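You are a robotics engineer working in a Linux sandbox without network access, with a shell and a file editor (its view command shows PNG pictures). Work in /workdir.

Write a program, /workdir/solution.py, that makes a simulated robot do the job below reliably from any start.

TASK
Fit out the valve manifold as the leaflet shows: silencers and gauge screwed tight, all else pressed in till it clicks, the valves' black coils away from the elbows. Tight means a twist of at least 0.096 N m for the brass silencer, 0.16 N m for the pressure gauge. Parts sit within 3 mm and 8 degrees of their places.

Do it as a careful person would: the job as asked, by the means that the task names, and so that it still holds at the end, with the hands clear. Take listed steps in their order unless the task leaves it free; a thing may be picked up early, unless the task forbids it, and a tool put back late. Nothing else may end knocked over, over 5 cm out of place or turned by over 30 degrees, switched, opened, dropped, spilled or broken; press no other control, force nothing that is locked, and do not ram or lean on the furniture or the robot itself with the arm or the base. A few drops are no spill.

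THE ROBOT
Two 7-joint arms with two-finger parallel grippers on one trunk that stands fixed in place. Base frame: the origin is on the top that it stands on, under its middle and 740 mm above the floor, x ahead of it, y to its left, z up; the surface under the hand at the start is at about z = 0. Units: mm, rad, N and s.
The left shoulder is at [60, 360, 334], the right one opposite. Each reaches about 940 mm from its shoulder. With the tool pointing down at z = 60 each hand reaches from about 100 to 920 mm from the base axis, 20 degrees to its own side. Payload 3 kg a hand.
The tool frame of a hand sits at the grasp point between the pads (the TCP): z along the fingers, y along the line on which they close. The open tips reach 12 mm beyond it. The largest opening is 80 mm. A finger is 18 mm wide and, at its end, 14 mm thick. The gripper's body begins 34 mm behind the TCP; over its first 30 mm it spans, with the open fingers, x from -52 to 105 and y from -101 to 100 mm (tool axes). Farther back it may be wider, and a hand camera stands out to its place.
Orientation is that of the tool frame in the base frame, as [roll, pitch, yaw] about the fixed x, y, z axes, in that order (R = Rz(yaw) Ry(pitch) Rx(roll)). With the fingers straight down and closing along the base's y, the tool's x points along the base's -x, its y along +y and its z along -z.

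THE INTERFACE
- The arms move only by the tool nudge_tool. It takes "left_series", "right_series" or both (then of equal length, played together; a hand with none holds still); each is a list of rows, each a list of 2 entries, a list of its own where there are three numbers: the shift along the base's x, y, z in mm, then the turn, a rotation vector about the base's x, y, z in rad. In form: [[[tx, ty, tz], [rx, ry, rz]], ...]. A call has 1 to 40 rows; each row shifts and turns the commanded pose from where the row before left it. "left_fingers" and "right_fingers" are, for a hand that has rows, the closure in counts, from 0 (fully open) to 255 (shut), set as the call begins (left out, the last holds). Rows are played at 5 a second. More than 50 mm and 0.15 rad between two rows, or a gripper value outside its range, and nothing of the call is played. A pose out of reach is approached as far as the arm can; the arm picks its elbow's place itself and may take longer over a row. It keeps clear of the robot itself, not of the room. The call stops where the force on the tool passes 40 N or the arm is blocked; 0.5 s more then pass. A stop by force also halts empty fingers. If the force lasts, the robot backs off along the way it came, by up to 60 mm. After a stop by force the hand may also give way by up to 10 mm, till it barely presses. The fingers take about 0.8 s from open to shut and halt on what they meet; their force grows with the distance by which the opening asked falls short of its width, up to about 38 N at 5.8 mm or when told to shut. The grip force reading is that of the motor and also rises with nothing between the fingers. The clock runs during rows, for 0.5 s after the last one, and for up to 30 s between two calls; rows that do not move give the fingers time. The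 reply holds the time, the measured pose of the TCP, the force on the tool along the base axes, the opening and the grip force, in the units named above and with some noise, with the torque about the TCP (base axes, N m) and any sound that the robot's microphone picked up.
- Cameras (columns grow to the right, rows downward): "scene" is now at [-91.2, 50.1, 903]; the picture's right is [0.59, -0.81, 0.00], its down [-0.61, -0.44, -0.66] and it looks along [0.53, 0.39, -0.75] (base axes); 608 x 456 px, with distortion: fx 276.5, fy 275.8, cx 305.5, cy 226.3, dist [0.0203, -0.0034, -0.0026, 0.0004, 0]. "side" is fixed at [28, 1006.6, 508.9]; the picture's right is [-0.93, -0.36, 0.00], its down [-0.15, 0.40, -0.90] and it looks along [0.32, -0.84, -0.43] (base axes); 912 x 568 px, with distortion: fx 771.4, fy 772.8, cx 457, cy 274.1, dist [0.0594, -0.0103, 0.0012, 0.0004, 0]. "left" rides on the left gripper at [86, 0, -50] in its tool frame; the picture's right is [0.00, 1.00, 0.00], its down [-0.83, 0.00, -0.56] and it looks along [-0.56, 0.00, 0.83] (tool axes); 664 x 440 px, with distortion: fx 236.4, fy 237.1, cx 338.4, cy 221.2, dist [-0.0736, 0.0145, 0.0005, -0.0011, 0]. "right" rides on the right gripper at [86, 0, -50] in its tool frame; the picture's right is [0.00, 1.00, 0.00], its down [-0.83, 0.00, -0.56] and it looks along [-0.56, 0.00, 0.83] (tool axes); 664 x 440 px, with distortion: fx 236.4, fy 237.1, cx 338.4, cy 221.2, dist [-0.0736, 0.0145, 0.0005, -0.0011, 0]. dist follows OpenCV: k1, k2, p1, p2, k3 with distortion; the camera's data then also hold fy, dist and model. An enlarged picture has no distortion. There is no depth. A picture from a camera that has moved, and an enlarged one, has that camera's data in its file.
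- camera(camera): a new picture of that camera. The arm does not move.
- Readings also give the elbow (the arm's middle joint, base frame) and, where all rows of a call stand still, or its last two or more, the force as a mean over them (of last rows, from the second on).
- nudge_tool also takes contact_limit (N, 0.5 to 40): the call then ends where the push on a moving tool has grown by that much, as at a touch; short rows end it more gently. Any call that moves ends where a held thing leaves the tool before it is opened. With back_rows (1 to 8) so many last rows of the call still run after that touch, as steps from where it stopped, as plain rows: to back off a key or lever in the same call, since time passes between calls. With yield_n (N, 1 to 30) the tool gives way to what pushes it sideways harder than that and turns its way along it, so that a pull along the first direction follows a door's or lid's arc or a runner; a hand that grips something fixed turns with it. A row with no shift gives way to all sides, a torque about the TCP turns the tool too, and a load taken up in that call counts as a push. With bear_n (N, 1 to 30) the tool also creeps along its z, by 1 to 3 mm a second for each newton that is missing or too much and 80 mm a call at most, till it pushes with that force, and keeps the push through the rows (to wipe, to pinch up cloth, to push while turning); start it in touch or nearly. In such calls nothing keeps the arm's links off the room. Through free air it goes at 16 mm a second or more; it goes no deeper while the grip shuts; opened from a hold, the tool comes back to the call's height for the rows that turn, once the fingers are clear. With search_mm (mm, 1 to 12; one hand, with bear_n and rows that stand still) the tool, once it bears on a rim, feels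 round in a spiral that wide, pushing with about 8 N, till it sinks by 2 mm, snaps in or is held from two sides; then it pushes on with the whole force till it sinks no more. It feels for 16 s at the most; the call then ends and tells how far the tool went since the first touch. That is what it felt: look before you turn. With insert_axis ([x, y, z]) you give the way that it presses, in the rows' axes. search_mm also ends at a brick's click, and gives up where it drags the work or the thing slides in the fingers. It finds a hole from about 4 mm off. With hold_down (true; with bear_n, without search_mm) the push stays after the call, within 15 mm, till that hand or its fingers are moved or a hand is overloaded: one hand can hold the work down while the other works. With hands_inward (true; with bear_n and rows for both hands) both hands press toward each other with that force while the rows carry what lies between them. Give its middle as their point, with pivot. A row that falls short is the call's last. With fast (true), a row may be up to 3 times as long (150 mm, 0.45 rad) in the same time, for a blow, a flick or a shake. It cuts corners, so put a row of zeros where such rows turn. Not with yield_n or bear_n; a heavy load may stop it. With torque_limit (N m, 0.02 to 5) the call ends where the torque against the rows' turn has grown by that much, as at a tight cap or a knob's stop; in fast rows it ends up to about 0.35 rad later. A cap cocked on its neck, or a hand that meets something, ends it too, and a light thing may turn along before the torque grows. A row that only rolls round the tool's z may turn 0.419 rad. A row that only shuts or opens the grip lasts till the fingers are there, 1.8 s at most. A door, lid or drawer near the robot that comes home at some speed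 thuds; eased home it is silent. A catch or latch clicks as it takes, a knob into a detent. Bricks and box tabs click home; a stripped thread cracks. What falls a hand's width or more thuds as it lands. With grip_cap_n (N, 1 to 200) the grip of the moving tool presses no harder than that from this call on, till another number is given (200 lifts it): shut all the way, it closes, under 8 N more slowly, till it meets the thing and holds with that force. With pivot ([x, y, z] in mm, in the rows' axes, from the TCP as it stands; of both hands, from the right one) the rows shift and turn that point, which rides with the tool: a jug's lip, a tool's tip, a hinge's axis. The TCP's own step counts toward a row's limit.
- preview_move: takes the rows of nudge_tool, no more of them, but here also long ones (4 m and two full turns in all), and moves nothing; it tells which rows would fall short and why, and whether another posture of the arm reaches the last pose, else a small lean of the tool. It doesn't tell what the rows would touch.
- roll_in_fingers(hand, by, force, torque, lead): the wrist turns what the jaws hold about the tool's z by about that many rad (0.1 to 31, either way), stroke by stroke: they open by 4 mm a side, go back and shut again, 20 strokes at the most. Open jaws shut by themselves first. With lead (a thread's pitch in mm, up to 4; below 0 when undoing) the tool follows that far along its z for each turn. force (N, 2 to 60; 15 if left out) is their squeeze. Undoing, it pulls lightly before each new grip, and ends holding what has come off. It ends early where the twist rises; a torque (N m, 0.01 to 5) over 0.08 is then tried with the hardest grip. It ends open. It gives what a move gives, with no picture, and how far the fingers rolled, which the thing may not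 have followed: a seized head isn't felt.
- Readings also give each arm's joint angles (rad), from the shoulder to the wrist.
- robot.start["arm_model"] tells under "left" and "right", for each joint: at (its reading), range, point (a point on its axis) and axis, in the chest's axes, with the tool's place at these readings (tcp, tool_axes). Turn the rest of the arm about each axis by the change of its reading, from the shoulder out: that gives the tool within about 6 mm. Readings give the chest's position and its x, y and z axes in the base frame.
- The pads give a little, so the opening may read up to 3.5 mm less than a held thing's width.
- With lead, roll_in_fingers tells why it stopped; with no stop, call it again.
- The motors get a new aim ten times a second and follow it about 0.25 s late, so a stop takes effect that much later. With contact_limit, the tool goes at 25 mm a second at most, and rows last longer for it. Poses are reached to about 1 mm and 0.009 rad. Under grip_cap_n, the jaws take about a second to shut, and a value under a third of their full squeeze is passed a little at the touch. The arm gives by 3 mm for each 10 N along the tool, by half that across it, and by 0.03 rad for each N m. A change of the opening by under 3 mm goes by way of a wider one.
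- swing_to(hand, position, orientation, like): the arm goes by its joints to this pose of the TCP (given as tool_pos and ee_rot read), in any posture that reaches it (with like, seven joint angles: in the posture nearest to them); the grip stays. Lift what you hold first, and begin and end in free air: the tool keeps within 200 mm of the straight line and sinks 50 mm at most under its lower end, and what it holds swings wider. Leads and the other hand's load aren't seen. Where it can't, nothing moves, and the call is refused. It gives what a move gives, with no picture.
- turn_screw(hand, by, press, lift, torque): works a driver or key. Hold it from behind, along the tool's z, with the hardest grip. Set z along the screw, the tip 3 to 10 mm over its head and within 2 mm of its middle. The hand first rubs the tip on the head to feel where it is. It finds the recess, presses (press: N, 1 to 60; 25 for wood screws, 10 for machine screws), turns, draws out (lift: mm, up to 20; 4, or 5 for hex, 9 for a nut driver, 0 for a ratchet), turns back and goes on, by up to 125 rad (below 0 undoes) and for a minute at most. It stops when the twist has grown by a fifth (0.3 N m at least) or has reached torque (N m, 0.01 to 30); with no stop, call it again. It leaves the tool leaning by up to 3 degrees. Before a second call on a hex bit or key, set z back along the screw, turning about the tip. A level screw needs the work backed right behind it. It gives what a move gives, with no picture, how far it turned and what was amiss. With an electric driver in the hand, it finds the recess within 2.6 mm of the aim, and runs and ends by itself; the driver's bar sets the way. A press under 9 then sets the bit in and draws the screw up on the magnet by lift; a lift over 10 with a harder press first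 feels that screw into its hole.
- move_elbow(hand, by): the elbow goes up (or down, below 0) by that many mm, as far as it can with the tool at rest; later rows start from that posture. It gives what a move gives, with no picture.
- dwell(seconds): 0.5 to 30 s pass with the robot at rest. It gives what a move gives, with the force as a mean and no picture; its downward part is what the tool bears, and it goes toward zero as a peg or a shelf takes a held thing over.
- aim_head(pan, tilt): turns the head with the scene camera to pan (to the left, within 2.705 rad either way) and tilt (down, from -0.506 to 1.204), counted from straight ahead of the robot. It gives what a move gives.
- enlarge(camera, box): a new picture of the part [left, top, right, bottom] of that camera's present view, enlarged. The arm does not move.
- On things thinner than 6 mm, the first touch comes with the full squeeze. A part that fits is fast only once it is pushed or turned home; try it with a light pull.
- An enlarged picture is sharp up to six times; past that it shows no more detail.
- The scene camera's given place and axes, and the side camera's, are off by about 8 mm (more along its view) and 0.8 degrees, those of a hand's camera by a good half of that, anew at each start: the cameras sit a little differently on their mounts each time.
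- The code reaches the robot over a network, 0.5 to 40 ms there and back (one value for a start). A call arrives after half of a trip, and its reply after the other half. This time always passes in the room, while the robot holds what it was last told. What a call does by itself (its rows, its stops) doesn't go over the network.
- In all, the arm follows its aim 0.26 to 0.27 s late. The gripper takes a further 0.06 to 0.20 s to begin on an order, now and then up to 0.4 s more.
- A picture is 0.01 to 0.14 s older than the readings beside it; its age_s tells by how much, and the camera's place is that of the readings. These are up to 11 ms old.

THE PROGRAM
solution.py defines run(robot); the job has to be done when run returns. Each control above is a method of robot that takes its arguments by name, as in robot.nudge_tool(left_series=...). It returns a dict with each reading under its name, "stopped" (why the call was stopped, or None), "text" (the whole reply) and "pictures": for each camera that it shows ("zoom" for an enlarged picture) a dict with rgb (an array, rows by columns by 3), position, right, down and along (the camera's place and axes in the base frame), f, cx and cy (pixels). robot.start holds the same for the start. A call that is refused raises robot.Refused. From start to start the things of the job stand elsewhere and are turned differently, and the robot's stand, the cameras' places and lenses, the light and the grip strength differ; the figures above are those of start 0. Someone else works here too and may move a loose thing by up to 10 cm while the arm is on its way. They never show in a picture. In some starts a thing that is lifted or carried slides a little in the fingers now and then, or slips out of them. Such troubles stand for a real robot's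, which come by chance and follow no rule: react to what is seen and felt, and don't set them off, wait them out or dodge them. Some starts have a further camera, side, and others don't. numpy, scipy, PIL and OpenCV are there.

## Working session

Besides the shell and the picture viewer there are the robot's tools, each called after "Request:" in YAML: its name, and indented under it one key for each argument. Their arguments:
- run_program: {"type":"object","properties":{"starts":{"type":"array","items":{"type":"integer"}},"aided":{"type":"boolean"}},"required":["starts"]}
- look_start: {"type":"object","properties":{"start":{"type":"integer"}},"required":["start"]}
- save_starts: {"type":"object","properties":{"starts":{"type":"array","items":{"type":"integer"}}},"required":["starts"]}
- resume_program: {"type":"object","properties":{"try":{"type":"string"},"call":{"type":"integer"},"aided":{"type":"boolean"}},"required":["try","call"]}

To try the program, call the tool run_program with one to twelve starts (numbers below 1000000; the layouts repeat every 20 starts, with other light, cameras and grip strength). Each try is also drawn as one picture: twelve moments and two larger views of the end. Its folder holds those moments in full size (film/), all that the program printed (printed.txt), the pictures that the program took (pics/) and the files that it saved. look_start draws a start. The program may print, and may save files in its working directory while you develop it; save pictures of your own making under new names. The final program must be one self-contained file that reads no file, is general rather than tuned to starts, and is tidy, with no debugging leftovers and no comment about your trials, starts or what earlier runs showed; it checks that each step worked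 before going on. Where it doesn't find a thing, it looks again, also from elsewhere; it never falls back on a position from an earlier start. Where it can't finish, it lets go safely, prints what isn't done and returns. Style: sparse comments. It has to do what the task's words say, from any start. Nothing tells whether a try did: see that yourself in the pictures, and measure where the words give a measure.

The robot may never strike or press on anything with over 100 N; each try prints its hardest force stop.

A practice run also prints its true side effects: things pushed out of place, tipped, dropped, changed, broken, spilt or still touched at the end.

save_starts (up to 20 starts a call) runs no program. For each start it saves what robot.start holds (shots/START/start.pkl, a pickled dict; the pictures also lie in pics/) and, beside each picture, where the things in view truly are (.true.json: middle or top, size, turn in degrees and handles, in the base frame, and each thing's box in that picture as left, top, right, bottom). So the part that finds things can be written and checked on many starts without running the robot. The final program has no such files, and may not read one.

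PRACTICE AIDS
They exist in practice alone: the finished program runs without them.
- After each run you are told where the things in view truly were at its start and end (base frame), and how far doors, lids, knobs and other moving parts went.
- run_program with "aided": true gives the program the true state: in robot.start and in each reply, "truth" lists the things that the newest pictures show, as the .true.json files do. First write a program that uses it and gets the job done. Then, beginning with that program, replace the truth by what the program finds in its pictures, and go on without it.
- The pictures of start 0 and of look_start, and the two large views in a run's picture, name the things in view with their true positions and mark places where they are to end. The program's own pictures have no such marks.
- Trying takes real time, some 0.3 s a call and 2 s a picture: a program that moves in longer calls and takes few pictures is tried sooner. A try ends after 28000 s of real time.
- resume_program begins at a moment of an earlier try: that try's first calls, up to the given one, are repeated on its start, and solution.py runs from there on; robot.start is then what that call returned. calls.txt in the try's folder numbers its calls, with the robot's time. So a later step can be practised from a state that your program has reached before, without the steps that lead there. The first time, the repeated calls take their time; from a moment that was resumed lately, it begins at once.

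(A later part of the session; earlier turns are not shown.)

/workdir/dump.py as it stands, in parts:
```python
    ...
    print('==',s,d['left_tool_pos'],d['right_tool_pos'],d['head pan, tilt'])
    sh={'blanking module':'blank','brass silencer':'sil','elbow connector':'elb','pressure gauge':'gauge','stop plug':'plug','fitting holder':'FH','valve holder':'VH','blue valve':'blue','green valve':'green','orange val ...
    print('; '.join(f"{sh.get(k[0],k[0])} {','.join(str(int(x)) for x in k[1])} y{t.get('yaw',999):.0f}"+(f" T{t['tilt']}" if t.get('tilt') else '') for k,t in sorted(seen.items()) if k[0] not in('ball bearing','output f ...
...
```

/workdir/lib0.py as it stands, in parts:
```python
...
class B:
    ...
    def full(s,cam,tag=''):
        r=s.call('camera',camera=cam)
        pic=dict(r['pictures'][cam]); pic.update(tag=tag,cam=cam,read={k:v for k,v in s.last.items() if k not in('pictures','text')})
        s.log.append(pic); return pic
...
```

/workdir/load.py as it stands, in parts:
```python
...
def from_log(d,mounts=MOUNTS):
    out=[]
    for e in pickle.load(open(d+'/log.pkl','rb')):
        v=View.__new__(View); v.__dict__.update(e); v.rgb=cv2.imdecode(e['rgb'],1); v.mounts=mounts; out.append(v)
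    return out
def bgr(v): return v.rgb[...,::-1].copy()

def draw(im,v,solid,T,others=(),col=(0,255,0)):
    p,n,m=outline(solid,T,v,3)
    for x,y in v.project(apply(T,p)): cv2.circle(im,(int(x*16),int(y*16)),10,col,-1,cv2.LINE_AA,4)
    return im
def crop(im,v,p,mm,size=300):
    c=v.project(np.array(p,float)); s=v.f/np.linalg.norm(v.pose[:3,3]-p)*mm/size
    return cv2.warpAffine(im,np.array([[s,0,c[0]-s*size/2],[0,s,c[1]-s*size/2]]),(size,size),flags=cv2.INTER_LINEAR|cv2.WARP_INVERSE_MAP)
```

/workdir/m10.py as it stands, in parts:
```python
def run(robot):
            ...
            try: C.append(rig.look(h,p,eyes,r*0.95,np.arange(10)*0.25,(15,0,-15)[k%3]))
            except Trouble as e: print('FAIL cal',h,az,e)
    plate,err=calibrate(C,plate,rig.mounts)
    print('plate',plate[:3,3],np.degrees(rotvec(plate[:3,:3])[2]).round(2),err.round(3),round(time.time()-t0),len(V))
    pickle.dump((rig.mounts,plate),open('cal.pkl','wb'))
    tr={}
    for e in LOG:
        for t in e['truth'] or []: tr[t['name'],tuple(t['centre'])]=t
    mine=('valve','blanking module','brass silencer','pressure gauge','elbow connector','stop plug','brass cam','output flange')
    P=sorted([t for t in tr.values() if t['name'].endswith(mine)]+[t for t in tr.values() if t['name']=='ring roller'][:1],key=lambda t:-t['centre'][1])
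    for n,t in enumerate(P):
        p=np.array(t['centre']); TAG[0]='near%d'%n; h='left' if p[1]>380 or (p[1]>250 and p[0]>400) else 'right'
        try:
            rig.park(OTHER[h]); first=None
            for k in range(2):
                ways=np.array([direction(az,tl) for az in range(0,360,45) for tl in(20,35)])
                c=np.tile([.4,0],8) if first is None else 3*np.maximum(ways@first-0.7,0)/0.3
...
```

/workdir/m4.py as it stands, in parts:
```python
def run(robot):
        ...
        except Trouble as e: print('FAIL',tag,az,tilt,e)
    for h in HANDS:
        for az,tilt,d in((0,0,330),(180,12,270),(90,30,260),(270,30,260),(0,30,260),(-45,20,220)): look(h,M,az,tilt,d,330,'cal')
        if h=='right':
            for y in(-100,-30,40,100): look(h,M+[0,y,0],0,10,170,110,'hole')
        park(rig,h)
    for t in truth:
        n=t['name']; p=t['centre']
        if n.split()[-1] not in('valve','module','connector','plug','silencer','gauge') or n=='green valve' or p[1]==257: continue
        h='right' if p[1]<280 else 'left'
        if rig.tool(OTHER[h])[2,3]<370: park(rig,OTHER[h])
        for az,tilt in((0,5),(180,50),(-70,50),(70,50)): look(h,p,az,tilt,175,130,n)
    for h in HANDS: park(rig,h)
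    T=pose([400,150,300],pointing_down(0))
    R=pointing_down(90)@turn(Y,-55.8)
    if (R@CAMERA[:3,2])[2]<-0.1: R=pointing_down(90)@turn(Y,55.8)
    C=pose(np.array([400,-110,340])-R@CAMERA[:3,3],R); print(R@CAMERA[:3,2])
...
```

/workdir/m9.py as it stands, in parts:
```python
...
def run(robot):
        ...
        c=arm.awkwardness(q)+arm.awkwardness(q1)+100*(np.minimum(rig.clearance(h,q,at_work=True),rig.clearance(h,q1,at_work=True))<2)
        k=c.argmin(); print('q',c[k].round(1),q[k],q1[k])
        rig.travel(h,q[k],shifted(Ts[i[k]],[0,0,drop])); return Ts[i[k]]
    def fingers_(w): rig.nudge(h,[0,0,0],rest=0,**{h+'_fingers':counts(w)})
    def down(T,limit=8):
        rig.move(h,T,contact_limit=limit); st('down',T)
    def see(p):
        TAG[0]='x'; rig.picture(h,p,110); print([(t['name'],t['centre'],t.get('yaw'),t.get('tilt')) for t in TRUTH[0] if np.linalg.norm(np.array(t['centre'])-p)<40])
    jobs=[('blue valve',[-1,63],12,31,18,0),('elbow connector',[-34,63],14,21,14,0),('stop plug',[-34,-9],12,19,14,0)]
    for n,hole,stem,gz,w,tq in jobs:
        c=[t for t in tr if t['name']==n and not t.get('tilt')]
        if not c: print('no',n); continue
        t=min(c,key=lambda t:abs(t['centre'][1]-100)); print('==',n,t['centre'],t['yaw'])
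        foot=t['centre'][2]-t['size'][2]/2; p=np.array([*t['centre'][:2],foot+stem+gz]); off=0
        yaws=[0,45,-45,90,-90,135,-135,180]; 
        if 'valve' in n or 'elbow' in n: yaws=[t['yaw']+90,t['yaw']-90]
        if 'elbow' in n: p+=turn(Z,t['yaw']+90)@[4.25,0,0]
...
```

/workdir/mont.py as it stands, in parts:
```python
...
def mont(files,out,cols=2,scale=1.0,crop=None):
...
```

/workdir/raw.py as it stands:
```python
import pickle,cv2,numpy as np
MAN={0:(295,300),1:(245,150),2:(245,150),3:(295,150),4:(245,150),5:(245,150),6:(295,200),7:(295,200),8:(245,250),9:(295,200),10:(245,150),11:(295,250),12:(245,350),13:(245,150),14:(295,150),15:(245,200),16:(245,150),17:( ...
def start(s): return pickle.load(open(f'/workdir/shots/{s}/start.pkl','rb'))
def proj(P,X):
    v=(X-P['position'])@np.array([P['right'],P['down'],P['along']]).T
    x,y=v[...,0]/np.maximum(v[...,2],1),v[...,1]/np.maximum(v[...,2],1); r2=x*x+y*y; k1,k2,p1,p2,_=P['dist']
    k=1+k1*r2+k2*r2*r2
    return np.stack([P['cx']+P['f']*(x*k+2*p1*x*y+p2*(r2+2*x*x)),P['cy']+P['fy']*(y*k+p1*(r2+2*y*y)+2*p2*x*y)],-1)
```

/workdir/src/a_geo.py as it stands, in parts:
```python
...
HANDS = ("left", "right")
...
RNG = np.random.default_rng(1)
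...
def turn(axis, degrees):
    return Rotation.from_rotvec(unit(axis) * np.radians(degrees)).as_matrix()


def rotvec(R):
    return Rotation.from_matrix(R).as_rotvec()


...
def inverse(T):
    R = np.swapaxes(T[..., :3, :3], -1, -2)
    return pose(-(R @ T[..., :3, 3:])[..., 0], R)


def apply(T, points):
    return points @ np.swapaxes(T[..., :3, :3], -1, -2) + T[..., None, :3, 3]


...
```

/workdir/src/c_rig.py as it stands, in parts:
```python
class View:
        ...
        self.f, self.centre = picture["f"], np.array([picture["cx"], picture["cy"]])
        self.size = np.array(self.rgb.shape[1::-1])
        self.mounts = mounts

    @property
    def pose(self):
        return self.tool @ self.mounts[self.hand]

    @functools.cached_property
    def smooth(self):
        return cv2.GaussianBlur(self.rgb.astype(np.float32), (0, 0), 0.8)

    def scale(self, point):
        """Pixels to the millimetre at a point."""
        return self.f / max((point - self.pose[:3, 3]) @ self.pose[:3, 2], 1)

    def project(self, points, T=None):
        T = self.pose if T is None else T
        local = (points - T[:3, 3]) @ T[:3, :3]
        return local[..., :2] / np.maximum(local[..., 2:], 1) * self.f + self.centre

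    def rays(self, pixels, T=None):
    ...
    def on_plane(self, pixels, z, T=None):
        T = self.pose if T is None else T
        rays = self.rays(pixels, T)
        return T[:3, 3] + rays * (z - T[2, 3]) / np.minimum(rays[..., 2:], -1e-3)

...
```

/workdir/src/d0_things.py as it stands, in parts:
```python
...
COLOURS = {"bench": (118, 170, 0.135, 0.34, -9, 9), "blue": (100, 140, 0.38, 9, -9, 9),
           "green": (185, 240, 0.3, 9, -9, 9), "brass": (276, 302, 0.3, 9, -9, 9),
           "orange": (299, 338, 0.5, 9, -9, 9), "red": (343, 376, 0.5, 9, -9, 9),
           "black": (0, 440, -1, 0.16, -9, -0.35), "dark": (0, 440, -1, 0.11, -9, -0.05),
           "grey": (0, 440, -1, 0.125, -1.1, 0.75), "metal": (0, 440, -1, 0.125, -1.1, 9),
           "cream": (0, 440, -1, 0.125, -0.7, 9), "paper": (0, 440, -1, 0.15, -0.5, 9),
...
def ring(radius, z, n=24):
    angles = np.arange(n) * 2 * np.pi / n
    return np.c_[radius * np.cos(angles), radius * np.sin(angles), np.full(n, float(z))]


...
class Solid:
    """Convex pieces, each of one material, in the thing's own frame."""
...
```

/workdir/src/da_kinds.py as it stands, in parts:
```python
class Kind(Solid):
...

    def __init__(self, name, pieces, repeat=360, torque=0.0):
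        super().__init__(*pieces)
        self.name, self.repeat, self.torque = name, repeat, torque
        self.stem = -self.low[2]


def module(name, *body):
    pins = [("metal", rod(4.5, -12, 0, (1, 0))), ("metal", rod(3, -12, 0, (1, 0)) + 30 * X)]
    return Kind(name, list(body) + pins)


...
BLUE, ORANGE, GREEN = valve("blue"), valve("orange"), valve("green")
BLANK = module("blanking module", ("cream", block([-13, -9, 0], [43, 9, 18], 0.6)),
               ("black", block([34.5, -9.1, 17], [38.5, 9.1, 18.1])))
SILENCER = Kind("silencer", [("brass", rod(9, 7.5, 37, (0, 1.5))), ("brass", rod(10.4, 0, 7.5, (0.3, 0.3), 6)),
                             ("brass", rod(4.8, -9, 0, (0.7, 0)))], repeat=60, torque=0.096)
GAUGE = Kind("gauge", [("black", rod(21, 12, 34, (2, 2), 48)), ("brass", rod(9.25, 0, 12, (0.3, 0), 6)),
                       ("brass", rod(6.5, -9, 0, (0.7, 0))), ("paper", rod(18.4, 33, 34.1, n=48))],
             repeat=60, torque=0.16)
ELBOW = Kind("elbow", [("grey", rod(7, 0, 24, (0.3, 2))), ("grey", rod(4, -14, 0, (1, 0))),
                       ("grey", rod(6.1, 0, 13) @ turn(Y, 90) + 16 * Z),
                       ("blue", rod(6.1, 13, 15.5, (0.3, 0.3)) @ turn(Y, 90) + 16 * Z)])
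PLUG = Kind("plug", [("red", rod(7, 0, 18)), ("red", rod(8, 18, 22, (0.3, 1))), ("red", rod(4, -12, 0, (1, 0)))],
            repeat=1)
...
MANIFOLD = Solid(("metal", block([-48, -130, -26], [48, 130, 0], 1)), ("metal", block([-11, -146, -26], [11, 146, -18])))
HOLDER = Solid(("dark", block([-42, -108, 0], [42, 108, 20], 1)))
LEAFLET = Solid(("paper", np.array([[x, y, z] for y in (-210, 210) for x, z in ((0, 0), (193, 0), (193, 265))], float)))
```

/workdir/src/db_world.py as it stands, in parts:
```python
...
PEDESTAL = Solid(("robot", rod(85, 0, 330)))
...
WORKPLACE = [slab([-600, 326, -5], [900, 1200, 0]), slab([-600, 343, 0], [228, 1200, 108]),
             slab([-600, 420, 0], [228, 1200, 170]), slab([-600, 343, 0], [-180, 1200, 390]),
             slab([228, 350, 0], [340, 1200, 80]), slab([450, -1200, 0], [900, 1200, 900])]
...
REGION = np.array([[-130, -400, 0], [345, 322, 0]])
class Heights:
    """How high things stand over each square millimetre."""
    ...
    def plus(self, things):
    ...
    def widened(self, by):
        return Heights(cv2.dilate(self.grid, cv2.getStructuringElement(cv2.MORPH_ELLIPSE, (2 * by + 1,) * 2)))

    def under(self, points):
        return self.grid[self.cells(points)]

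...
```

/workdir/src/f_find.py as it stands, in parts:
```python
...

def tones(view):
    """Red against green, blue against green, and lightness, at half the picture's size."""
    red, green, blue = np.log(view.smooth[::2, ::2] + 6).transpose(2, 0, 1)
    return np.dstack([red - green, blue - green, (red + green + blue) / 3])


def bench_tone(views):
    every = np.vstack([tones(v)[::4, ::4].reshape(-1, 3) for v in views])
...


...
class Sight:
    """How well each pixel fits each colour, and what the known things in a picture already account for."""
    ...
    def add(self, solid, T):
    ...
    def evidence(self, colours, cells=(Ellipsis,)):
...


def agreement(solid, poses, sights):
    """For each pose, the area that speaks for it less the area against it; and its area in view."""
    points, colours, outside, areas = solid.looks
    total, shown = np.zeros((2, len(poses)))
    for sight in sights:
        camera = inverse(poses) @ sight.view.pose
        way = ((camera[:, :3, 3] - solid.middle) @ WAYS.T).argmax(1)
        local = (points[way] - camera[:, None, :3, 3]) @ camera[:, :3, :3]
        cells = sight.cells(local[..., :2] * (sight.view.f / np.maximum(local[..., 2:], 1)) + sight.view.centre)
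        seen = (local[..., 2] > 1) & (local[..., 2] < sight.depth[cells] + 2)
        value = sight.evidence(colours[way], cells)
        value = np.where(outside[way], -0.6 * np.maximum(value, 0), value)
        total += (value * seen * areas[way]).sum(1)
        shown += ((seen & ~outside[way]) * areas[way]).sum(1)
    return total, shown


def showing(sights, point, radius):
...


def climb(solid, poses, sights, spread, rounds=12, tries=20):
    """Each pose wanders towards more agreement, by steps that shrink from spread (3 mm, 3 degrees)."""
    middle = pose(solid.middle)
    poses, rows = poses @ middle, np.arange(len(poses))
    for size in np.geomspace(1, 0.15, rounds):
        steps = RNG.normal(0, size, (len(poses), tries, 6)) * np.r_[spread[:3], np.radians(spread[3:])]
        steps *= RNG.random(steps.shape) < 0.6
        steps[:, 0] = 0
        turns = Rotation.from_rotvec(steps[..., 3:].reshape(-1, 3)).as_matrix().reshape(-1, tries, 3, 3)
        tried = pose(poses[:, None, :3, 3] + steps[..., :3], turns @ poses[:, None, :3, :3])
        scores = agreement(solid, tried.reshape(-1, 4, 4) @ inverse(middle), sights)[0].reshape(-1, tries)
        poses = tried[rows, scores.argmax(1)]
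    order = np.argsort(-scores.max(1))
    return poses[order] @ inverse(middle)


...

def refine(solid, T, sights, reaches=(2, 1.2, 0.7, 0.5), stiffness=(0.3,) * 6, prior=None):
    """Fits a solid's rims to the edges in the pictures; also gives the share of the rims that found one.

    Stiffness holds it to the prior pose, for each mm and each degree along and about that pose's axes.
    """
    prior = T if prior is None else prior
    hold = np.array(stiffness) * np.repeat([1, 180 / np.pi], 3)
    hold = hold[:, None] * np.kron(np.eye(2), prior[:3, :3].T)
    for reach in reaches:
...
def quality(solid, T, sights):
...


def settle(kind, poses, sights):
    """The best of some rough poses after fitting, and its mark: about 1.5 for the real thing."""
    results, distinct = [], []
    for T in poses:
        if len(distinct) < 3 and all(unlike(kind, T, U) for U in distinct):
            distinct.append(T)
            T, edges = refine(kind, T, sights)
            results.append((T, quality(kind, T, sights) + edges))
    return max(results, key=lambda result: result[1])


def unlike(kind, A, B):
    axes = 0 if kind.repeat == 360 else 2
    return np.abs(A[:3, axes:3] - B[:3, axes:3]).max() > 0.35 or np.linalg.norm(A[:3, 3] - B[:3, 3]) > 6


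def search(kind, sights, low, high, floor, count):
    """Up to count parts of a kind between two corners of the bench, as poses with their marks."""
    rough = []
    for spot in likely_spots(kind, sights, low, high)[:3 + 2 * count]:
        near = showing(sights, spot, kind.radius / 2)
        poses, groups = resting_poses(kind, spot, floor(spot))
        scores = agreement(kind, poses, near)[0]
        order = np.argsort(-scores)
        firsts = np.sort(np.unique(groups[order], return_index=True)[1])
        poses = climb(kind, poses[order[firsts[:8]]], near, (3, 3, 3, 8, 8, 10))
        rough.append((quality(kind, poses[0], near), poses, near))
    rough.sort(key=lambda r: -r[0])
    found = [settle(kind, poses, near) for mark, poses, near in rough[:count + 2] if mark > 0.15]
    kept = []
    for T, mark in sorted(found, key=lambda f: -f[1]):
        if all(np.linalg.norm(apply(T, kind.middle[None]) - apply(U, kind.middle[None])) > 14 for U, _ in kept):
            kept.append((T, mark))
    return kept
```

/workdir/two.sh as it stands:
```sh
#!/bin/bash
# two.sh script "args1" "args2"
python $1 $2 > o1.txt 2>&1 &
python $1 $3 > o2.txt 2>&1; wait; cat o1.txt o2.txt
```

```bash
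cd /workdir; python - <<'E'
import re
s=open('src/f_find.py').read()
a=s.index('def climb('); b=s.index('def refine(')
s=s[:a]+'''def unrest(kind, poses, ground):
    """From 0 to 1, how far a part would float above or sink into the ground."""
    points = apply(poses, kind.skin)
    above, below = (points[..., 2] - heights.under(points) for heights in ground.bounds)
    misses = np.maximum(above.min(-1), -below.min(-1))
    body = kind.skin[:, 2] > -0.1
    in_hole = (poses[..., 2, 2] > 0.97) & (ground.under(poses[..., :3, 3]) > 15)
    seated = np.maximum(above[..., body].min(-1), -below[..., body].min(-1))
    return np.clip((np.where(in_hole, np.minimum(misses, seated), misses) - 1.5) / 6, 0, 1)


def climb(solid, poses, sights, spread, ground=None, rounds=12, tries=20):
    """Each pose wanders towards more agreement, by steps that shrink from spread (3 mm, 3 degrees)."""
    middle = pose(solid.middle)
    poses, rows = poses @ middle, np.arange(len(poses))
    for size in np.geomspace(1, 0.15, rounds):
        steps = RNG.normal(0, size, (len(poses), tries, 6)) * np.r_[spread[:3], np.radians(spread[3:])]
        steps *= RNG.random(steps.shape) < 0.6
        steps[:, 0] = 0
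        turns = Rotation.from_rotvec(steps[..., 3:].reshape(-1, 3)).as_matrix().reshape(-1, tries, 3, 3)
        tried = pose(poses[:, None, :3, 3] + steps[..., :3], turns @ poses[:, None, :3, :3])
        flat = tried.reshape(-1, 4, 4) @ inverse(middle)
        scores, shown = agreement(solid, flat, sights)
        if ground:
            scores -= 0.2 * shown * unrest(solid, flat, ground)
        scores = scores.reshape(-1, tries)
        poses = tried[rows, scores.argmax(1)]
    order = np.argsort(-scores.max(1))
    return poses[order] @ inverse(middle)


def resting_poses(kind, spot, floor):
    """Ways in which a part may stand or lie with its bulk about a spot, and the group that each belongs to."""
    rolls = (0, 90, 180, 270) if kind.repeat == 360 else (0,)
    stances = [turn(Y, tilt) for tilt in (0, 180)] + [turn(Y, t) @ turn(Z, r) for t in (60, 90) for r in rolls]
    shifts = np.array([[x, y, 0] for x in (-1, 0, 1) for y in (-1, 0, 1)]) * kind.radius / 4.5
    poses, groups = [], []
    for k, stance in enumerate(stances):
        lowest = ((kind.hull - kind.bulk) @ stance.T)[:, 2].min()
        for z in {0, floor, max(floor - kind.stem, 0) * (k == 0)}:
            for yaw in range(0, 360 if k > 1 or kind.repeat == 360 else 1, 20):
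                R = turn(Z, yaw) @ stance
                poses.append(pose(np.r_[spot[:2], z - lowest] - R @ kind.bulk + shifts, R))
                groups += [4 * k + yaw // 90] * len(shifts)
    return np.concatenate(poses), np.array(groups)


def likely_spots(kind, sights, region):
    """Places on the bench where the pictures agree on a patch of a part's colours, the likeliest first."""
    grid = np.stack(np.mgrid[region[0, 0]:region[1, 0]:4, region[0, 1]:region[1, 1]:4, 8:49:10], -1).astype(np.float32)
    colours = [list(COLOURS).index(m) for m in dict.fromkeys(kind.materials) if m != "metal"]
    width = np.ptp(kind.corners[0], axis=0).min()
    sums, counts = np.zeros(grid.shape[:3]), np.full(grid.shape[:3], 0.7)
    for sight in sights:
        view = sight.view
        size = view.scale(view.on_plane(view.size / 2, 15)) / 2
        each = [np.maximum(sight.evidence(colour), 0) for colour in colours]
        patch = np.max(each, 0)
        patch = cv2.GaussianBlur(patch, (0, 0), size * width / 4) - cv2.blur(patch, (int(size * kind.radius * 2),) * 2)
        for k, found in enumerate(each):
            near = cv2.dilate(cv2.blur(found, (3, 3)), np.ones((int(size * kind.radius * 1.4),) * 2))
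            patch *= np.maximum(near, 0.5 if k else 0.1)
        cells = sight.cells(view.project(grid))
        seen = (grid - view.pose[:3, 3]) @ view.pose[:3, 2] < sight.depth[cells]
        sums += patch[cells] * seen
        counts += seen
    merit = sums / counts
    peaks = np.argwhere((merit == ndimage.maximum_filter(merit, (7, 7, 9))) & (merit > 0.03))
    return [grid[tuple(p)] for p in sorted(peaks, key=lambda p: -merit[tuple(p)])]


'''+s[b:]
a=s.index('def settle(')
s=s[:a]+'''def unlike(kind, A, B):
    axes = 0 if kind.repeat == 360 else 2
    return np.abs(A[:3, axes:3] - B[:3, axes:3]).max() > 0.35 or np.linalg.norm(A[:3, 3] - B[:3, 3]) > 6


def settle(kind, poses, sights, ground):
    """The best of some rough poses after fitting, and its mark: about 1.5 for the real thing."""
    results, distinct = [], []
    for T in poses:
        if len(distinct) < 4 and all(unlike(kind, T, U) for U in distinct):
            distinct.append(T)
            T, edges = refine(kind, T, sights)
            results.append((T, quality(kind, T, sights) + edges - 0.4 * unrest(kind, T, ground)))
    return max(results, key=lambda result: result[1])


def search(kind, sights, region, ground, count):
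    """Where in a region of the bench parts of a kind may be, as poses with their marks, the best first."""
    def best(entries, n):
        return sorted(entries, key=lambda entry: -entry[0])[:n]

    rough = []
    for spot in likely_spots(kind, sights, region)[:4 * count]:
        near = showing(sights, spot, kind.radius / 2)
        poses, groups = resting_poses(kind, spot, ground.under(spot + ring(8, 0, 6)).max())
        scores, shown = agreement(kind, poses, near)
        order = np.argsort(-scores + 0.1 * shown * unrest(kind, poses, ground))
        firsts = order[np.sort(np.unique(groups[order], return_index=True)[1])]
        rough.append((quality(kind, poses[order[0]], near), poses[firsts[:10]], near))
    climbed = [(climb(kind, poses, near, (3, 3, 3, 8, 8, 10), ground), near) for _, poses, near in best(rough, 2 * count)]
    climbed = best([(quality(kind, poses[0], near), poses, near) for poses, near in climbed], count + 1)
    kept = []
    for T, mark in sorted((settle(kind, poses, near, ground) for _, poses, near in climbed), key=lambda f: -f[1]):
        if all(np.linalg.norm(kind.centre(T) - kind.centre(U)) > 14 for U, _ in kept):
            kept.append((T, mark))
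    return kept


def find_fixtures(solid, sights, region, count):
    """Poses of large things that stand flat on the bench, about square to the robot."""
    spots = np.stack(np.mgrid[region[0, 0]:region[1, 0]:25, region[0, 1]:region[1, 1]:35, :1], -1).reshape(-1, 3)
    poses, found = pose(spots), []
    scores = agreement(solid, poses, sights)[0]
    for _ in range(count):
        T = climb(solid, poses[np.argsort(-scores)[:4]], sights, (12, 12, 0, 0, 0, 5), rounds=16)[0]
        found.append(refine(solid, T, sights, (8, 4, 2, 1), (0.1, 0.1, 30, 30, 30, 0.1))[0])
        scores[(np.abs(spots - found[-1][:3, 3]) < 0.85 * (solid.high - solid.low))[:, :2].all(1)] = -np.inf
    return found
'''
open('src/f_find.py','w').write(s)
s=open('src/da_kinds.py').read()
s=s.replace('''        self.stem = -self.low[2]
''','''        self.stem = -self.low[2]
        self.bulk = self.middle + self.stem / 2 * Z
        self.skin = np.vstack([corners[::len(corners) // 24 + 1] for corners in self.corners])

    def centre(self, T):
        return T[:3, 3] + T[:3, :3] @ self.middle
''')
open('src/da_kinds.py','w').write(s)
s=open('src/db_world.py').read()
s=s.replace('''    def under(self, points):''','''    @functools.cached_property
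    def bounds(self):
        """The most and the least that the heights may be."""
        return self.widened(2), Heights(cv2.erode(self.grid, np.ones((5, 5))))

    def under(self, points):''')
open('src/db_world.py','w').write(s)
E
cat > tru.py <<'E'
from load import *
from raw import MAN
NAMES={'blue valve':BLUE,'orange valve':ORANGE,'green valve':GREEN,'blanking module':BLANK,'brass silencer':SILENCER,'pressure gauge':GAUGE,'elbow connector':ELBOW,'stop plug':PLUG}
def standing(t,k,dy=90):
    R=turn(Z,t['yaw']+dy); return pose(np.array(t['centre'])-R@k.middle,R)
def data(s):
    d=glob.glob(f'runs/01[89]_start{s}')[0]
    m,plate=pickle.load(open(d+'/cal.pkl','rb')); V=from_log(d,m); tr={}
    for v in V:
        for t in v.truth or []:
            if 'centre' in t: tr[t['name'],tuple(t['centre'])]=t
    return V,plate,list(tr.values())
def report(k,T,mark,tr):
    c=apply(T,k.middle[None])[0]; ts=[t for t in tr if NAMES.get(t['name']) is k]
    t=min(ts,key=lambda t:np.linalg.norm(t['centre']-c)) if ts else None
    if t is None or np.linalg.norm(t['centre']-c)>25:
        u=min(tr,key=lambda t:np.linalg.norm(t['centre']-c))
        return f"[F:{u['name'].split()[-1][:4] if np.linalg.norm(u['centre']-c)<35 else c.round()} {mark:.2f}]"
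    tilt=np.degrees(np.arccos(np.clip(T[2,2],-1,1))); yaw=np.degrees(np.arctan2(T[1,0],T[0,0]))
    dy=(yaw-t['yaw']-90+180)%360-180 if k.repeat==360 and t['tilt']<10 else 0
    return f"[{mark:.2f} d{np.linalg.norm(t['centre']-c):.1f}"+(f" t{tilt:.0f}/{t['tilt']}" if tilt>3 or t['tilt'] else "")+(f" y{dy:.0f}]" if abs(dy)>2 else "]")
E
cat > det0.py <<'E'
from tru import *
for s in map(int,sys.argv[1:]):
    t0=time.time(); V,plate,tr=data(s); V=[v for v in V if v.tag=='sweep']; M=plate[:3,3]*[1,1,0]
    bench={h:bench_tone([v for v in V if v.hand==h]) for h in HANDS}
    known=[(MANIFOLD,plate),(PEDESTAL,pose([60,360,0])),(PEDESTAL,pose([60,-360,0]))]+[(w,pose(M)) for w in WORKPLACE]
    S=[Sight(v,bench[v.hand],known) for v in V]
    print('==',s,end=' '); fx=[]
    for k,reg in((LEAFLET,[[150,-650,0],[300,150,0]]),(HOLDER,REGION)):
      for T in find_fixtures(k,S,M+reg,2):
        c=apply(T,k.middle[None])[0]; t=min([t for t in tr if 'holder' in t['name'] or t['name']=='leaflet'],key=lambda t:np.linalg.norm(t['centre']-c))
        print((c-t['centre'])[:2].round(1),round(np.degrees(rotvec(T[:3,:3])[2])-90-t['yaw'],1),end=';')
        kk=Solid(('robot',k.hull)) if k is LEAFLET else k
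        for x in S: x.add(kk,T)
        fx.append((kk,T))
    print(round(time.time()-t0,1))
    ground=Heights().plus(known[:1]+fx[2:])
    ims=[]; out=[]
    for k,n in((BLUE,1),(ORANGE,1),(GREEN,1),(SILENCER,2),(GAUGE,1),(PLUG,1),(BLANK,1),(ELBOW,3)):
        f=search(k,S,M+REGION,ground,n+1)
        print('  ',k.name[:4],*[report(k,T,mark,tr) for T,mark in f],end='')
        for T,mark in f[:n]:
            c=apply(T,k.middle[None])[0]; vs=[x.view for x in showing(S,c,-15)]; out.append((k.name,T))
            for v in vs[:2]: ims.append(crop(draw(bgr(v),v,k,T),v,c,85,170))
            for x in S: x.add(k,T)
    print(' ',round(time.time()-t0))
    mont(ims,f'v/d{s}.png',8); pickle.dump((out,[T for _,T in fx]),open(f'found{s}.pkl','wb'))
E
./two.sh det0.py "20 21 22 25 28" "29 32 33 34 37"
```

```text
== 20 [ 0.5 -1.1] -0.0;[  0.5 193.8] -0.0;[0.5 0. ] 0.3;[ 0.1 -0.4] 0.0;13.5
   blue [1.22 d1.3] [F:valv 0.37]   oran [1.21 d1.4] [F:valv 0.29] [F:valv 0.26]   gree [0.96 d1.0] [F:gaug -0.15] [F:conn -0.31]   sile [1.25 d1.0] [1.08 d0.7] [F:cam 0.68] [F:[335. 408.  10.] 0.04]   gaug [1.56 d0.7] [F:conn -0.15] [F:conn -0.15]   plug [F:flan 1.00] [F:flan 0.98] [F:flan 0.91]   blan [F:conn 0.31] [F:roll 0.10] [F:roll 0.07]   elbo [1.37 d1.3] [F:modu 0.88] [F:carr 0.81] [F:modu 0.81] [F:carr 0.74]  103
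== 21 [-0.2 -4. ] 0.1;[ 13.9 197.4] 4.6;[-0.3  0.3] 0.1;[-0.2  0.1] 0.0;12.0
   blue [1.37 d1.3] [F:valv 0.63] [F:[421. -42.   1.] -0.02]   oran [1.11 d0.5] [F:[251.  43.   4.] 0.38] [F:conn -0.03]   gree [1.34 d0.8] [F:[425. -39.   4.] 0.27] [F:[249.  43.   2.] 0.12]   sile [1.35 d1.6] [1.24 d1.8] [F:cam 0.80] [F:valv 0.73]   gaug [1.51 d0.5] [F:[ 503. -192.   18.] 0.36] [F:modu 0.25]   plug [F:flan 1.07]   blan [0.99 d11.4 t169/0 y-180] [F:conn 0.29] [F:conn -0.04]   elbo [1.51 d0.5] [1.31 d1.5] [1.24 d2.4 t67/69] [F:[ 483. -191.   18.] 0.98]  81
== 22 [ 1.1 -3.5] 0.1;[ 0.2 -0.1] -0.0;[-0.2 -0.2] 0.1;[0.1 0.2] -0.0;11.6
   blue [1.20 d1.6] [F:[255.  52.   9.] 0.16] [F:gaug 0.15]   oran [0.66 d19.3 t94/0 y-93] [F:[255.  52.   7.] 0.20] [F:gaug 0.15]   gree [1.31 d0.3] [F:[254.  52.   7.] 0.28] [F:gaug 0.15]   sile [1.53 d1.3 t92/90] [1.32 d0.6] [F:cam 0.76] [F:gaug 0.58]   gaug [1.39 d0.7 t89/90] [F:modu 0.27]   plug [F:flan 1.05] [F:flan 1.03] [F:flan 0.95]   blan [1.37 d0.5 t180/180] [F:conn 0.08]   elbo [1.53 d1.0 y4] [1.40 d1.8] [1.36 d1.4 t90/90] [F:roll 0.66] [F:roll 0.63]  111
== 25 [ 0.3 -0.3] -0.1;[ -0.  183.3] -0.1;[-0.2 -0.1] 0.0;[-0.2 -0.1] -0.1;12.5
   blue [1.29 d1.0] [F:valv 0.43] [F:gaug 0.29]   oran [1.24 d1.1] [F:valv 0.41] [F:gaug 0.29]   gree [1.42 d1.0] [F:gaug 0.29] [F:[242.  51.   9.] -0.40]   sile [1.55 d0.8] [1.23 d1.6] [F:cam 0.90] [0.15 d23.3 t68/0]   gaug [1.45 d0.7 t89/90] [F:modu 0.52]   plug [F:flan 1.07] [F:flan 1.02]   blan [1.62 d0.9] [F:conn 0.35]   elbo [1.43 d2.5 t90/90] [1.41 d1.2 t90/90] [F:roll 0.96] [F:carr 0.86] [F:carr 0.85]  86
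== 28 [ 0.3 -2.3] 0.0;[  0.3 185.3] 0.0;[-0.  -0.2] 0.0;[ 0.1 -0.5] 0.0;8.1
   blue [1.51 d0.5 t90/90]   oran [1.51 d1.1] [F:[255. 152.   9.] 0.24]   gree [1.37 d0.9] [F:[258. 153.   6.] 0.31]   sile [1.51 d1.0 t89/90] [1.38 d1.4] [F:cam 0.73]   gaug [F:modu 0.40] [F:valv 0.29] [F:bear -0.00]   plug [1.26 d0.8] [F:flan 1.06] [F:flan 1.01]   blan [F:valv 0.13] [F:bear 0.12]   elbo [1.33 d1.6] [F:modu 0.96] [F:carr 0.82] [F:gaug 0.81]  96
== 29 [ 1.5 -0.4] -0.0;[ -0.5 153.5] 3.4;[-0.3  0.4] -0.0;[-0.1 -0. ] 0.0;12.9
   blue [1.29 d0.3] [F:valv 0.45] [F:gaug 0.28]   oran [1.15 d1.9 t4/0] [F:gaug 0.27] [F:[300. 102.   3.] 0.11]   gree [1.22 d0.4] [F:[303.  99.  -1.] 0.22] [F:[286. 249.  10.] -0.28]   sile [1.34 d1.0] [1.28 d1.5] [F:cam 0.81] [F:valv 0.00]   gaug [1.55 d0.6 t57/57] [F:modu 0.44] [F:bear 0.03]   plug [F:flan 1.08] [F:flan 1.06] [F:flan 1.05]   blan [1.29 d1.2 t4/0] [F:bear 0.09]   elbo [1.25 d1.8] [F:carr 0.85] [F:roll 0.72] [F:roll 0.59]  106
== 32 [ 0.5 -2.4] 0.1;[  0.9 213. ] 0.1;[-0.1 -0. ] -0.1;[ 0.3 -0.2] -0.0;12.2
   blue [1.48 d0.5] [F:conn 0.02]   oran [1.41 d1.0] [F:[113. 305.  11.] 0.37]   gree [1.11 d0.5] [F:[105. 301.   7.] 0.53]   sile [1.22 d1.7] [1.22 d2.3] [F:cam 0.76]   gaug [1.50 d0.5] [F:conn 0.08] [F:conn -0.10]   plug [F:flan 1.11]   blan [F:conn 0.36] [F:bear 0.15] [F:conn 0.13]   elbo [1.46 d1.2] [1.39 d2.2] [F:modu 0.85] [F:carr 0.85] [F:carr 0.83]  87
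== 33 [-0.1  0.6] -0.1;[ 15.8 184.6] 7.7;[-0.1  0.1] -0.0;[-0.2 -0. ] -0.3;12.9
   blue [1.22 d1.2] [F:valv 0.30] [F:[387. 115.  26.] -0.14]   oran [1.24 d0.8 t90/90] [F:[253.  53.   4.] -0.40]   gree [1.41 d0.5] [F:[254.  44.   7.] 0.15] [F:gaug -0.12]   sile [1.46 d0.8] [1.27 d0.8] [F:cam 0.68] [F:[ 485. -234.   13.] 0.60]   gaug [1.68 d0.7] [F:[ 502. -201.   19.] 0.26] [F:conn -0.46]   plug [1.42 d1.2] [F:flan 1.08] [F:flan 1.00]   blan [F:[ 484. -195.   27.] 0.73] [F:bear 0.04] [F:conn 0.03]   elbo [1.42 d1.5] [0.94 d2.9 t75/90] [F:modu 0.90] [F:carr 0.85]  94
== 34 [-0.   0.4] 0.4;[ -0.2 178.7] 0.2;[ 0.2 -0.1] -0.0;[0.  0.2] -0.0;12.1
   blue [1.47 d0.8 t85/86] [0.28 d18.4 t67/86]   oran [0.96 d0.4 y-2] [F:[310.  46.   4.] 0.11] [F:[318. 238.  11.] -0.09]   gree [1.24 d0.6] [F:[309.  49.   5.] 0.04]   sile [1.56 d0.9] [1.28 d1.4] [F:cam 0.74]   gaug [1.55 d0.3] [F:modu 0.43] [F:sile -0.18]   plug [1.58 d0.3] [F:flan 1.03]   blan [1.58 d0.3] [F:conn 0.31] [F:conn -0.00]   elbo [1.52 d1.6 t88/90] [1.30 d1.2] [F:roll 0.93] [F:carr 0.85] [F:carr 0.83]  86
== 37 [0.5 0.3] -0.0;[ -1.  196.6] 0.7;[ 0.1 -0.3] -0.0;[-0.1  0.1] -0.1;7.4
   blue [1.39 d1.2] [F:valv 0.11]   oran [1.00 d1.4] [0.49 d20.8 t63/0 y-9] [F:[316. 244.   8.] 0.12]   gree [1.49 d0.5 t90/90]   sile [1.55 d0.9] [1.37 d1.8] [F:cam 0.72] [F:valv 0.18]   gaug [1.70 d0.5] [F:modu 0.56] [F:conn -0.16]   plug [1.52 d0.6] [F:flan 1.11] [F:flan 1.00]   blan [F:roll 0.07] [F:bear 0.03]   elbo [1.47 d1.3] [1.28 d1.7 t3/0] [F:carr 0.86] [F:roll 0.82] [F:carr 0.77]  86
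```

```bash
cd /workdir; cat > det1.py <<'E'
from tru import *
def setup(s):
    V,plate,tr=data(s); M=plate[:3,3]*[1,1,0]; A=V; V=[v for v in V if v.tag=='sweep']
    bench={h:bench_tone([v for v in V if v.hand==h]) for h in HANDS}
    known=[(MANIFOLD,plate),(PEDESTAL,pose([60,360,0])),(PEDESTAL,pose([60,-360,0]))]+[(w,pose(M)) for w in WORKPLACE]
    H=[(HOLDER,standing(t,HOLDER)) for t in tr if 'holder' in t['name']]
    L=[(Solid(('robot',LEAFLET.hull)),standing(t,LEAFLET)@pose([5.5,0,0])) for t in tr if t['name']=='leaflet']
    S=[Sight(v,bench[v.hand],known+H+L) for v in V]
    return A,S,plate,tr,M,Heights().plus(known[:1]+H),known+H+L,bench
if __name__=='__main__':
  for s in map(int,sys.argv[1:]):
    A,S,plate,tr,M,ground,_,_=setup(s); print('==',s,end=' ')
    for k,n in((BLUE,1),(ORANGE,1),(GREEN,1),(SILENCER,2),(GAUGE,1),(PLUG,1),(BLANK,1),(ELBOW,3)):
        sp=np.array(likely_spots(k,S,M+REGION)); print(k.name[:4],len(sp),end=':')
        for t in tr:
            if NAMES.get(t['name']) is k:
                d=np.linalg.norm((sp-t['centre'])[:,:2],axis=1); i=np.flatnonzero(d<max(k.radius*.6,12))
                print(f"#{i[0]}({d[i[0]]:.0f})" if len(i) else f"MISS({d.min():.0f})",end=' ')
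            if NAMES.get(t['name']) is k and t['tilt']<3:
                T=standing(t,k); q=quality(k,T,showing(S,T[:3,3],k.radius/2))
                if q<0.55: print(f"q{q:.2f}",end=' ')
            for x in S:
                if NAMES.get(t['name']) is k and t['tilt']<3: x.add(k,standing(t,k))
    print()
E
./two.sh det1.py "20 21 22 25 28" "29 32 33 34 37"
```

```text
== 20 blue 14:#0(22) oran 5:#0(6) q0.54 gree 3:#0(6) q0.45 sile 7:#1(2) #0(1) gaug 39:#0(7) plug 6:#0(2) blan 57:#9(11) q0.51 elbo 48:#0(3) #1(1) q0.54 #2(7) 
== 21 blue 15:#0(14) oran 9:#0(21) q0.36 gree 9:#0(3) sile 9:#1(1) #0(3) gaug 38:#0(4) plug 9:#0(2) blan 68:#8(18) elbo 64:#0(3) #5(13) #1(2) q0.43 
== 22 blue 9:#0(3) q0.53 oran 9:#0(9) q0.50 gree 7:#0(5) q0.54 sile 6:#0(1) #1(13) gaug 41:#0(11) plug 12:#0(10) blan 63:#6(16) elbo 58:#0(1) q0.21 #1(2) q0.54 #2(7) 
== 25 blue 13:#1(8) q0.52 oran 10:#0(6) gree 8:#0(8) sile 6:#0(3) #1(2) gaug 45:#3(17) plug 6:#0(2) blan 56:#2(16) elbo 60:#1(12) #2(2) q0.35 #0(1) 
== 28 blue 20:#0(19) oran 14:#0(10) gree 12:#0(9) sile 7:#0(2) #1(11) gaug 50:#13(10) plug 9:#0(1) blan 53:#4(19) elbo 52:#1(0) #0(3) q0.30 #8(9) 
== 29 blue 14:#1(13) oran 7:#0(18) gree 9:#0(3) q0.51 sile 9:#0(1) #1(4) gaug 48:#0(5) plug 6:#0(2) blan 60:#6(14) elbo 62:#0(4) q0.23 #1(3) q0.12 #2(2) q0.41 
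== 32 blue 25:#0(22) oran 23:#0(11) gree 23:#0(16) q0.48 sile 8:#1(2) #0(1) gaug 65:#3(8) plug 7:#0(9) blan 79:#10(8) q0.50 elbo 69:#1(1) q0.46 #0(2) q0.52 #6(9) 
== 33 blue 16:#0(3) q0.48 oran 6:#0(9) gree 5:#0(10) sile 4:#1(1) #0(1) gaug 57:#0(2) plug 10:#0(2) blan 68:#9(5) q0.43 elbo 55:#0(8) #2(4) q0.45 #1(3) q0.43 
== 34 blue 13:#0(21) oran 7:#0(16) q0.21 gree 6:#0(6) sile 7:#1(2) #0(2) gaug 44:#8(9) plug 7:#0(1) blan 55:#7(17) elbo 56:#2(2) q0.17 #0(3) q0.40 #1(10) 
== 37 blue 15:#0(4) oran 7:#0(22) q0.45 gree 8:#1(18) sile 7:#1(2) #0(1) gaug 35:#0(6) plug 8:#0(2) blan 61:#11(19) elbo 53:#2(4) q0.30 #1(1) q0.46 #0(2) q0.49 
```

```bash
cd /workdir; python - <<'E'
s=open('src/f_find.py').read()
s=s.replace("-0.6 * np.maximum(value, 0)","-np.maximum(value, 0)")
s=s.replace('''def resting_poses(kind, spot, floor):
    """Ways in which a part may stand or lie with its bulk about a spot, and the group that each belongs to."""''','''def resting_poses(kind, piece, spot, floor):
    """Ways in which a part may stand or lie with one piece about a spot, and the group that each belongs to."""''')
s=s.replace("    poses, groups = [], []\n","    anchor, poses, groups = kind.corners[piece].mean(0), [], []\n").replace("kind.bulk","anchor")
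a=s.index('def likely_spots('); b=s.index('def refine(')
s=s[:a]+'''def likely_spots(kind, piece, sights, region):
    """Places on the bench where the pictures agree on a patch of a piece's colour, each with a merit."""
    grid = np.stack(np.mgrid[region[0, 0]:region[1, 0]:4, region[0, 1]:region[1, 1]:4, 8:59:10], -1).astype(np.float32)
    main = list(COLOURS).index(kind.materials[piece])
    others = {list(COLOURS).index(m) for m in kind.materials if m != "metal"} - {main}
    width = np.sort(np.ptp(kind.corners[piece], axis=0))[:2].mean()
    sums, counts = np.zeros(grid.shape[:3]), np.full(grid.shape[:3], 0.7)
    for sight in sights:
        view = sight.view
        size = view.scale(view.on_plane(view.size / 2, 15)) / 2
        patch = np.maximum(sight.evidence(main), 0)
        patch = cv2.GaussianBlur(patch, (0, 0), size * width / 4) - cv2.blur(patch, (int(size * kind.radius * 2),) * 2)
        if others:
            trim = cv2.blur(np.max([sight.evidence(colour) for colour in others], 0), (2, 2))
            patch *= np.maximum(cv2.dilate(trim, np.ones((int(size * kind.radius * 2),) * 2)), 0.4)
        cells = sight.cells(view.project(grid))
        seen = (grid - view.pose[:3, 3]) @ view.pose[:3, 2] < sight.depth[cells]
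        sums += patch[cells] * seen
        counts += seen
    merit = sums / counts
    peaks = np.argwhere((merit == ndimage.maximum_filter(merit, (7, 7, 11))) & (merit > 0.04))
    return [(merit[tuple(p)], piece, grid[tuple(p)]) for p in peaks]


'''+s[b:]
a=s.index('def search(')
s=s[:a]+'''def search(kind, sights, region, ground, count):
    """Where in a region of the bench count parts of a kind may be, as poses with their marks, the best first."""
    spots = [spot for piece in kind.cues for spot in likely_spots(kind, piece, sights, region)]
    found = []
    for _, piece, spot in sorted(spots, key=lambda spot: -spot[0])[:8 + 6 * count]:
        sure = [T for T, mark in found if mark > SURE]
        if len(sure) >= count:
            break
        if any(np.linalg.norm(kind.centre(T) - spot) < kind.radius for T in sure):
            continue
        near = showing(sights, spot, kind.radius / 2)
        poses, groups = resting_poses(kind, piece, spot, ground.under(spot + ring(8, 0, 6)).max())
        scores, shown = agreement(kind, poses, near)
        order = np.argsort(-scores + 0.1 * shown * unrest(kind, poses, ground))
        if quality(kind, poses[order[0]], near) < 0.03:
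            continue
        firsts = order[np.sort(np.unique(groups[order], return_index=True)[1])]
        poses = climb(kind, poses[firsts[:10]], near, (3, 3, 3, 8, 8, 10), ground)
        if quality(kind, poses[0], near) > 0.15:
            found.append(settle(kind, poses, near, ground))
    kept = []
    for T, mark in sorted(found, key=lambda f: -f[1]):
        if all(np.linalg.norm(kind.centre(T) - kind.centre(U)) > max(kind.radius / 2, 14) for U, _ in kept):
            kept.append((T, mark))
    return kept


def find_fixture(solid, sights, region):
    """The pose of a large thing that stands flat on the bench, about square to the robot."""
    poses = pose(np.mgrid[region[0, 0]:region[1, 0]:25, region[0, 1]:region[1, 1]:35, :1].reshape(3, -1).T)
    poses = poses[np.argsort(-agreement(solid, poses, sights)[0])[:4]]
    T = climb(solid, poses, sights, (12, 12, 0, 0, 0, 5), rounds=16)[0]
    return refine(solid, T, sights, (8, 4, 2, 1), (0.1, 0.1, 30, 30, 30, 0.1))[0]
'''
s=s.replace("def tones(view):","SURE = 1.05\n\n\ndef tones(view):")
open('src/f_find.py','w').write(s)
s=open('src/da_kinds.py').read()
s=s.replace("        self.bulk = self.middle + self.stem / 2 * Z\n","")
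s=s.replace("repeat=360, torque=0.0):","repeat=360, torque=0.0, cues=(0,)):").replace("self.name, self.repeat, self.torque = name, repeat, torque","self.name, self.repeat, self.torque, self.cues = name, repeat, torque, cues")
s=s.replace("repeat=60, torque=0.16)","repeat=60, torque=0.16, cues=(0, 3))")
open('src/da_kinds.py','w').write(s)
s=open('det0.py').read()
s=s.replace("for T in find_fixtures(k,S,M+reg,2):\n","for _ in range(2):\n        T=find_fixture(k,S,M+reg)\n").replace("ground,n+1)","ground,n)")
s=s.replace("for T,mark in f],end","for T,mark in f[:n+1]],end")
open('det0.py','w').write(s)
E
./two.sh det0.py "20 21 22 25 28" "29 32 33 34 37"
```

```text
== 20 [ 0.5 -1.1] -0.0;[ 0.6 -1.8] -0.0;[0.5 0. ] 0.3;[ 0.1 -0.4] 0.0;11.3
   blue [1.21 d1.3]   oran [1.20 d1.4]   gree [0.94 d1.1]   sile [1.37 d1.1] [1.18 d0.5]   gaug [1.55 d0.6]   plug [1.02 d0.6] [F:flan 0.89]   blan [1.10 d7.9 t89/0]   elbo [1.42 d1.5] [1.36 d1.2] [1.29 d1.4 t92/90]  56
== 21 [-0.2 -3.9] 0.1;[ 0.1 -1.5] -0.0;[-0.3  0.3] 0.1;[-0.2  0.1] 0.0;10.3
   blue [1.35 d1.3]   oran [1.10 d0.5]   gree [1.36 d1.0]   sile [1.31 d1.7] [1.26 d1.9]   gaug [1.56 d0.5]   plug [1.25 d0.9]   blan [1.56 d0.7]   elbo [1.48 d0.6] [1.41 d1.6] [1.19 d2.8 t67/69]  38
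== 22 [ 1.1 -3.5] 0.1;[ 0.1 -0. ] -0.0;[-0.2 -0.2] 0.1;[0.1 0.2] -0.0;14.6
   blue [1.24 d1.6]   oran [0.50 d18.6 t104/0 y-97]   gree [1.29 d0.3]   sile [1.48 d1.3 t90/90] [1.24 d0.8]   gaug [1.39 d0.7 t89/90]   plug [1.45 d0.5 t87/86]   blan [1.36 d0.5 t179/180]   elbo [1.54 d1.0 y2] [1.39 d1.9] [1.33 d1.4 t90/90]  53
== 25 [ 0.3 -0.3] -0.1;[-0.2 -2.3] 0.0;[-0.2 -0.1] 0.0;[-0.2 -0.1] -0.1;10.9
   blue [1.28 d1.0]   oran [1.22 d1.2]   gree [1.41 d1.0]   sile [1.44 d0.8] [1.21 d1.8]   gaug [1.34 d0.7 t89/90] [F:modu 0.49]   plug [1.39 d0.6]   blan [1.56 d0.8]   elbo [1.39 d1.3 t91/90] [1.34 d2.5 t90/90] [1.26 d1.7]  40
== 28 [ 0.3 -2.3] 0.0;[ 0.9 -1.6] 0.2;[-0.  -0.2] 0.0;[ 0.1 -0.5] 0.0;9.4
   blue [1.49 d0.5 t90/90]   oran [1.50 d1.0]   gree [1.35 d0.8]   sile [1.50 d0.9 t91/90] [1.40 d1.1]   gaug [1.49 d0.2] [F:modu 0.37]   plug [1.23 d0.5]   blan [1.62 d0.7]   elbo [1.44 d0.9] [1.30 d1.7] [F:[ 243. -167.   18.] 0.81] [F:roll 0.78]  65
== 29 [ 1.4 -0.3] -0.0;[-0.4 -0.2] -0.1;[-0.3  0.4] -0.0;[-0.1 -0. ] 0.0;11.1
   blue [1.27 d0.3]   oran [1.14 d1.9 t4/0]   gree [1.24 d0.5]   sile [1.37 d1.1] [1.25 d1.5]   gaug [1.54 d0.6 t57/57]   plug [1.16 d1.4 t4/0]   blan [1.26 d1.1 t5/0]   elbo [1.25 d1.8 y-2] [1.22 d2.0] [1.08 d1.6]  48
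== 32 [ 0.5 -1.5] 0.0;[ 0.8 -1.9] -0.1;[-0.1 -0. ] -0.1;[ 0.3 -0.2] -0.0;9.8
   blue [1.49 d0.5]   oran [1.34 d2.5]   gree [1.08 d0.6]   sile [1.32 d2.1] [1.27 d1.5]   gaug [1.51 d0.5]   plug [1.32 d0.9 t59/58]   blan [1.22 d0.4]   elbo [1.39 d1.5] [1.31 d2.2] [1.05 d1.0 t68/69] [F:carr 0.75]  67
== 33 [-0.1  0.8] -0.1;[-0.6 -0.2] -0.0;[-0.1  0.1] -0.0;[-0.2 -0. ] -0.3;11.5
   blue [1.19 d1.2]   oran [1.23 d0.9 t90/90]   gree [1.40 d0.5]   sile [1.43 d0.9] [1.27 d0.7]   gaug [1.69 d0.9]   plug [1.44 d1.2]   blan [1.04 d12.9 t180/0] [F:carr 0.88]   elbo [1.45 d1.6] [1.43 d1.6] [0.96 d1.0 t88/90] [F:carr 0.77]  75
== 34 [-0.  0.] 0.4;[ 0.  -2.2] -0.0;[ 0.2 -0.1] -0.0;[0.  0.2] -0.0;10.0
   blue [1.45 d0.8 t85/86]   oran [1.00 d2.2]   gree [1.22 d0.6]   sile [1.57 d0.9] [1.30 d1.3]   gaug [1.55 d0.3]   plug [1.54 d0.5]   blan [1.08 d12.0 t175/0 y180] [1.00 d8.1 t48/0 y179]   elbo [1.52 d1.5 t89/90] [1.27 d1.9 t4/0] [1.16 d1.6]  40
== 37 [0.5 0.4] -0.0;[ 0.2 -2. ] -0.0;[ 0.1 -0.3] -0.0;[-0.1  0.1] -0.1;11.0
   blue [1.39 d1.2]   oran [1.04 d1.3]   gree [1.48 d0.4 t89/90]   sile [1.55 d1.0] [1.26 d2.2]   gaug [1.72 d0.5]   plug [1.53 d0.6]   blan [1.42 d1.0 y180]   elbo [1.51 d1.0 y-3] [1.44 d1.3] [1.28 d1.7 t3/0]  40
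```

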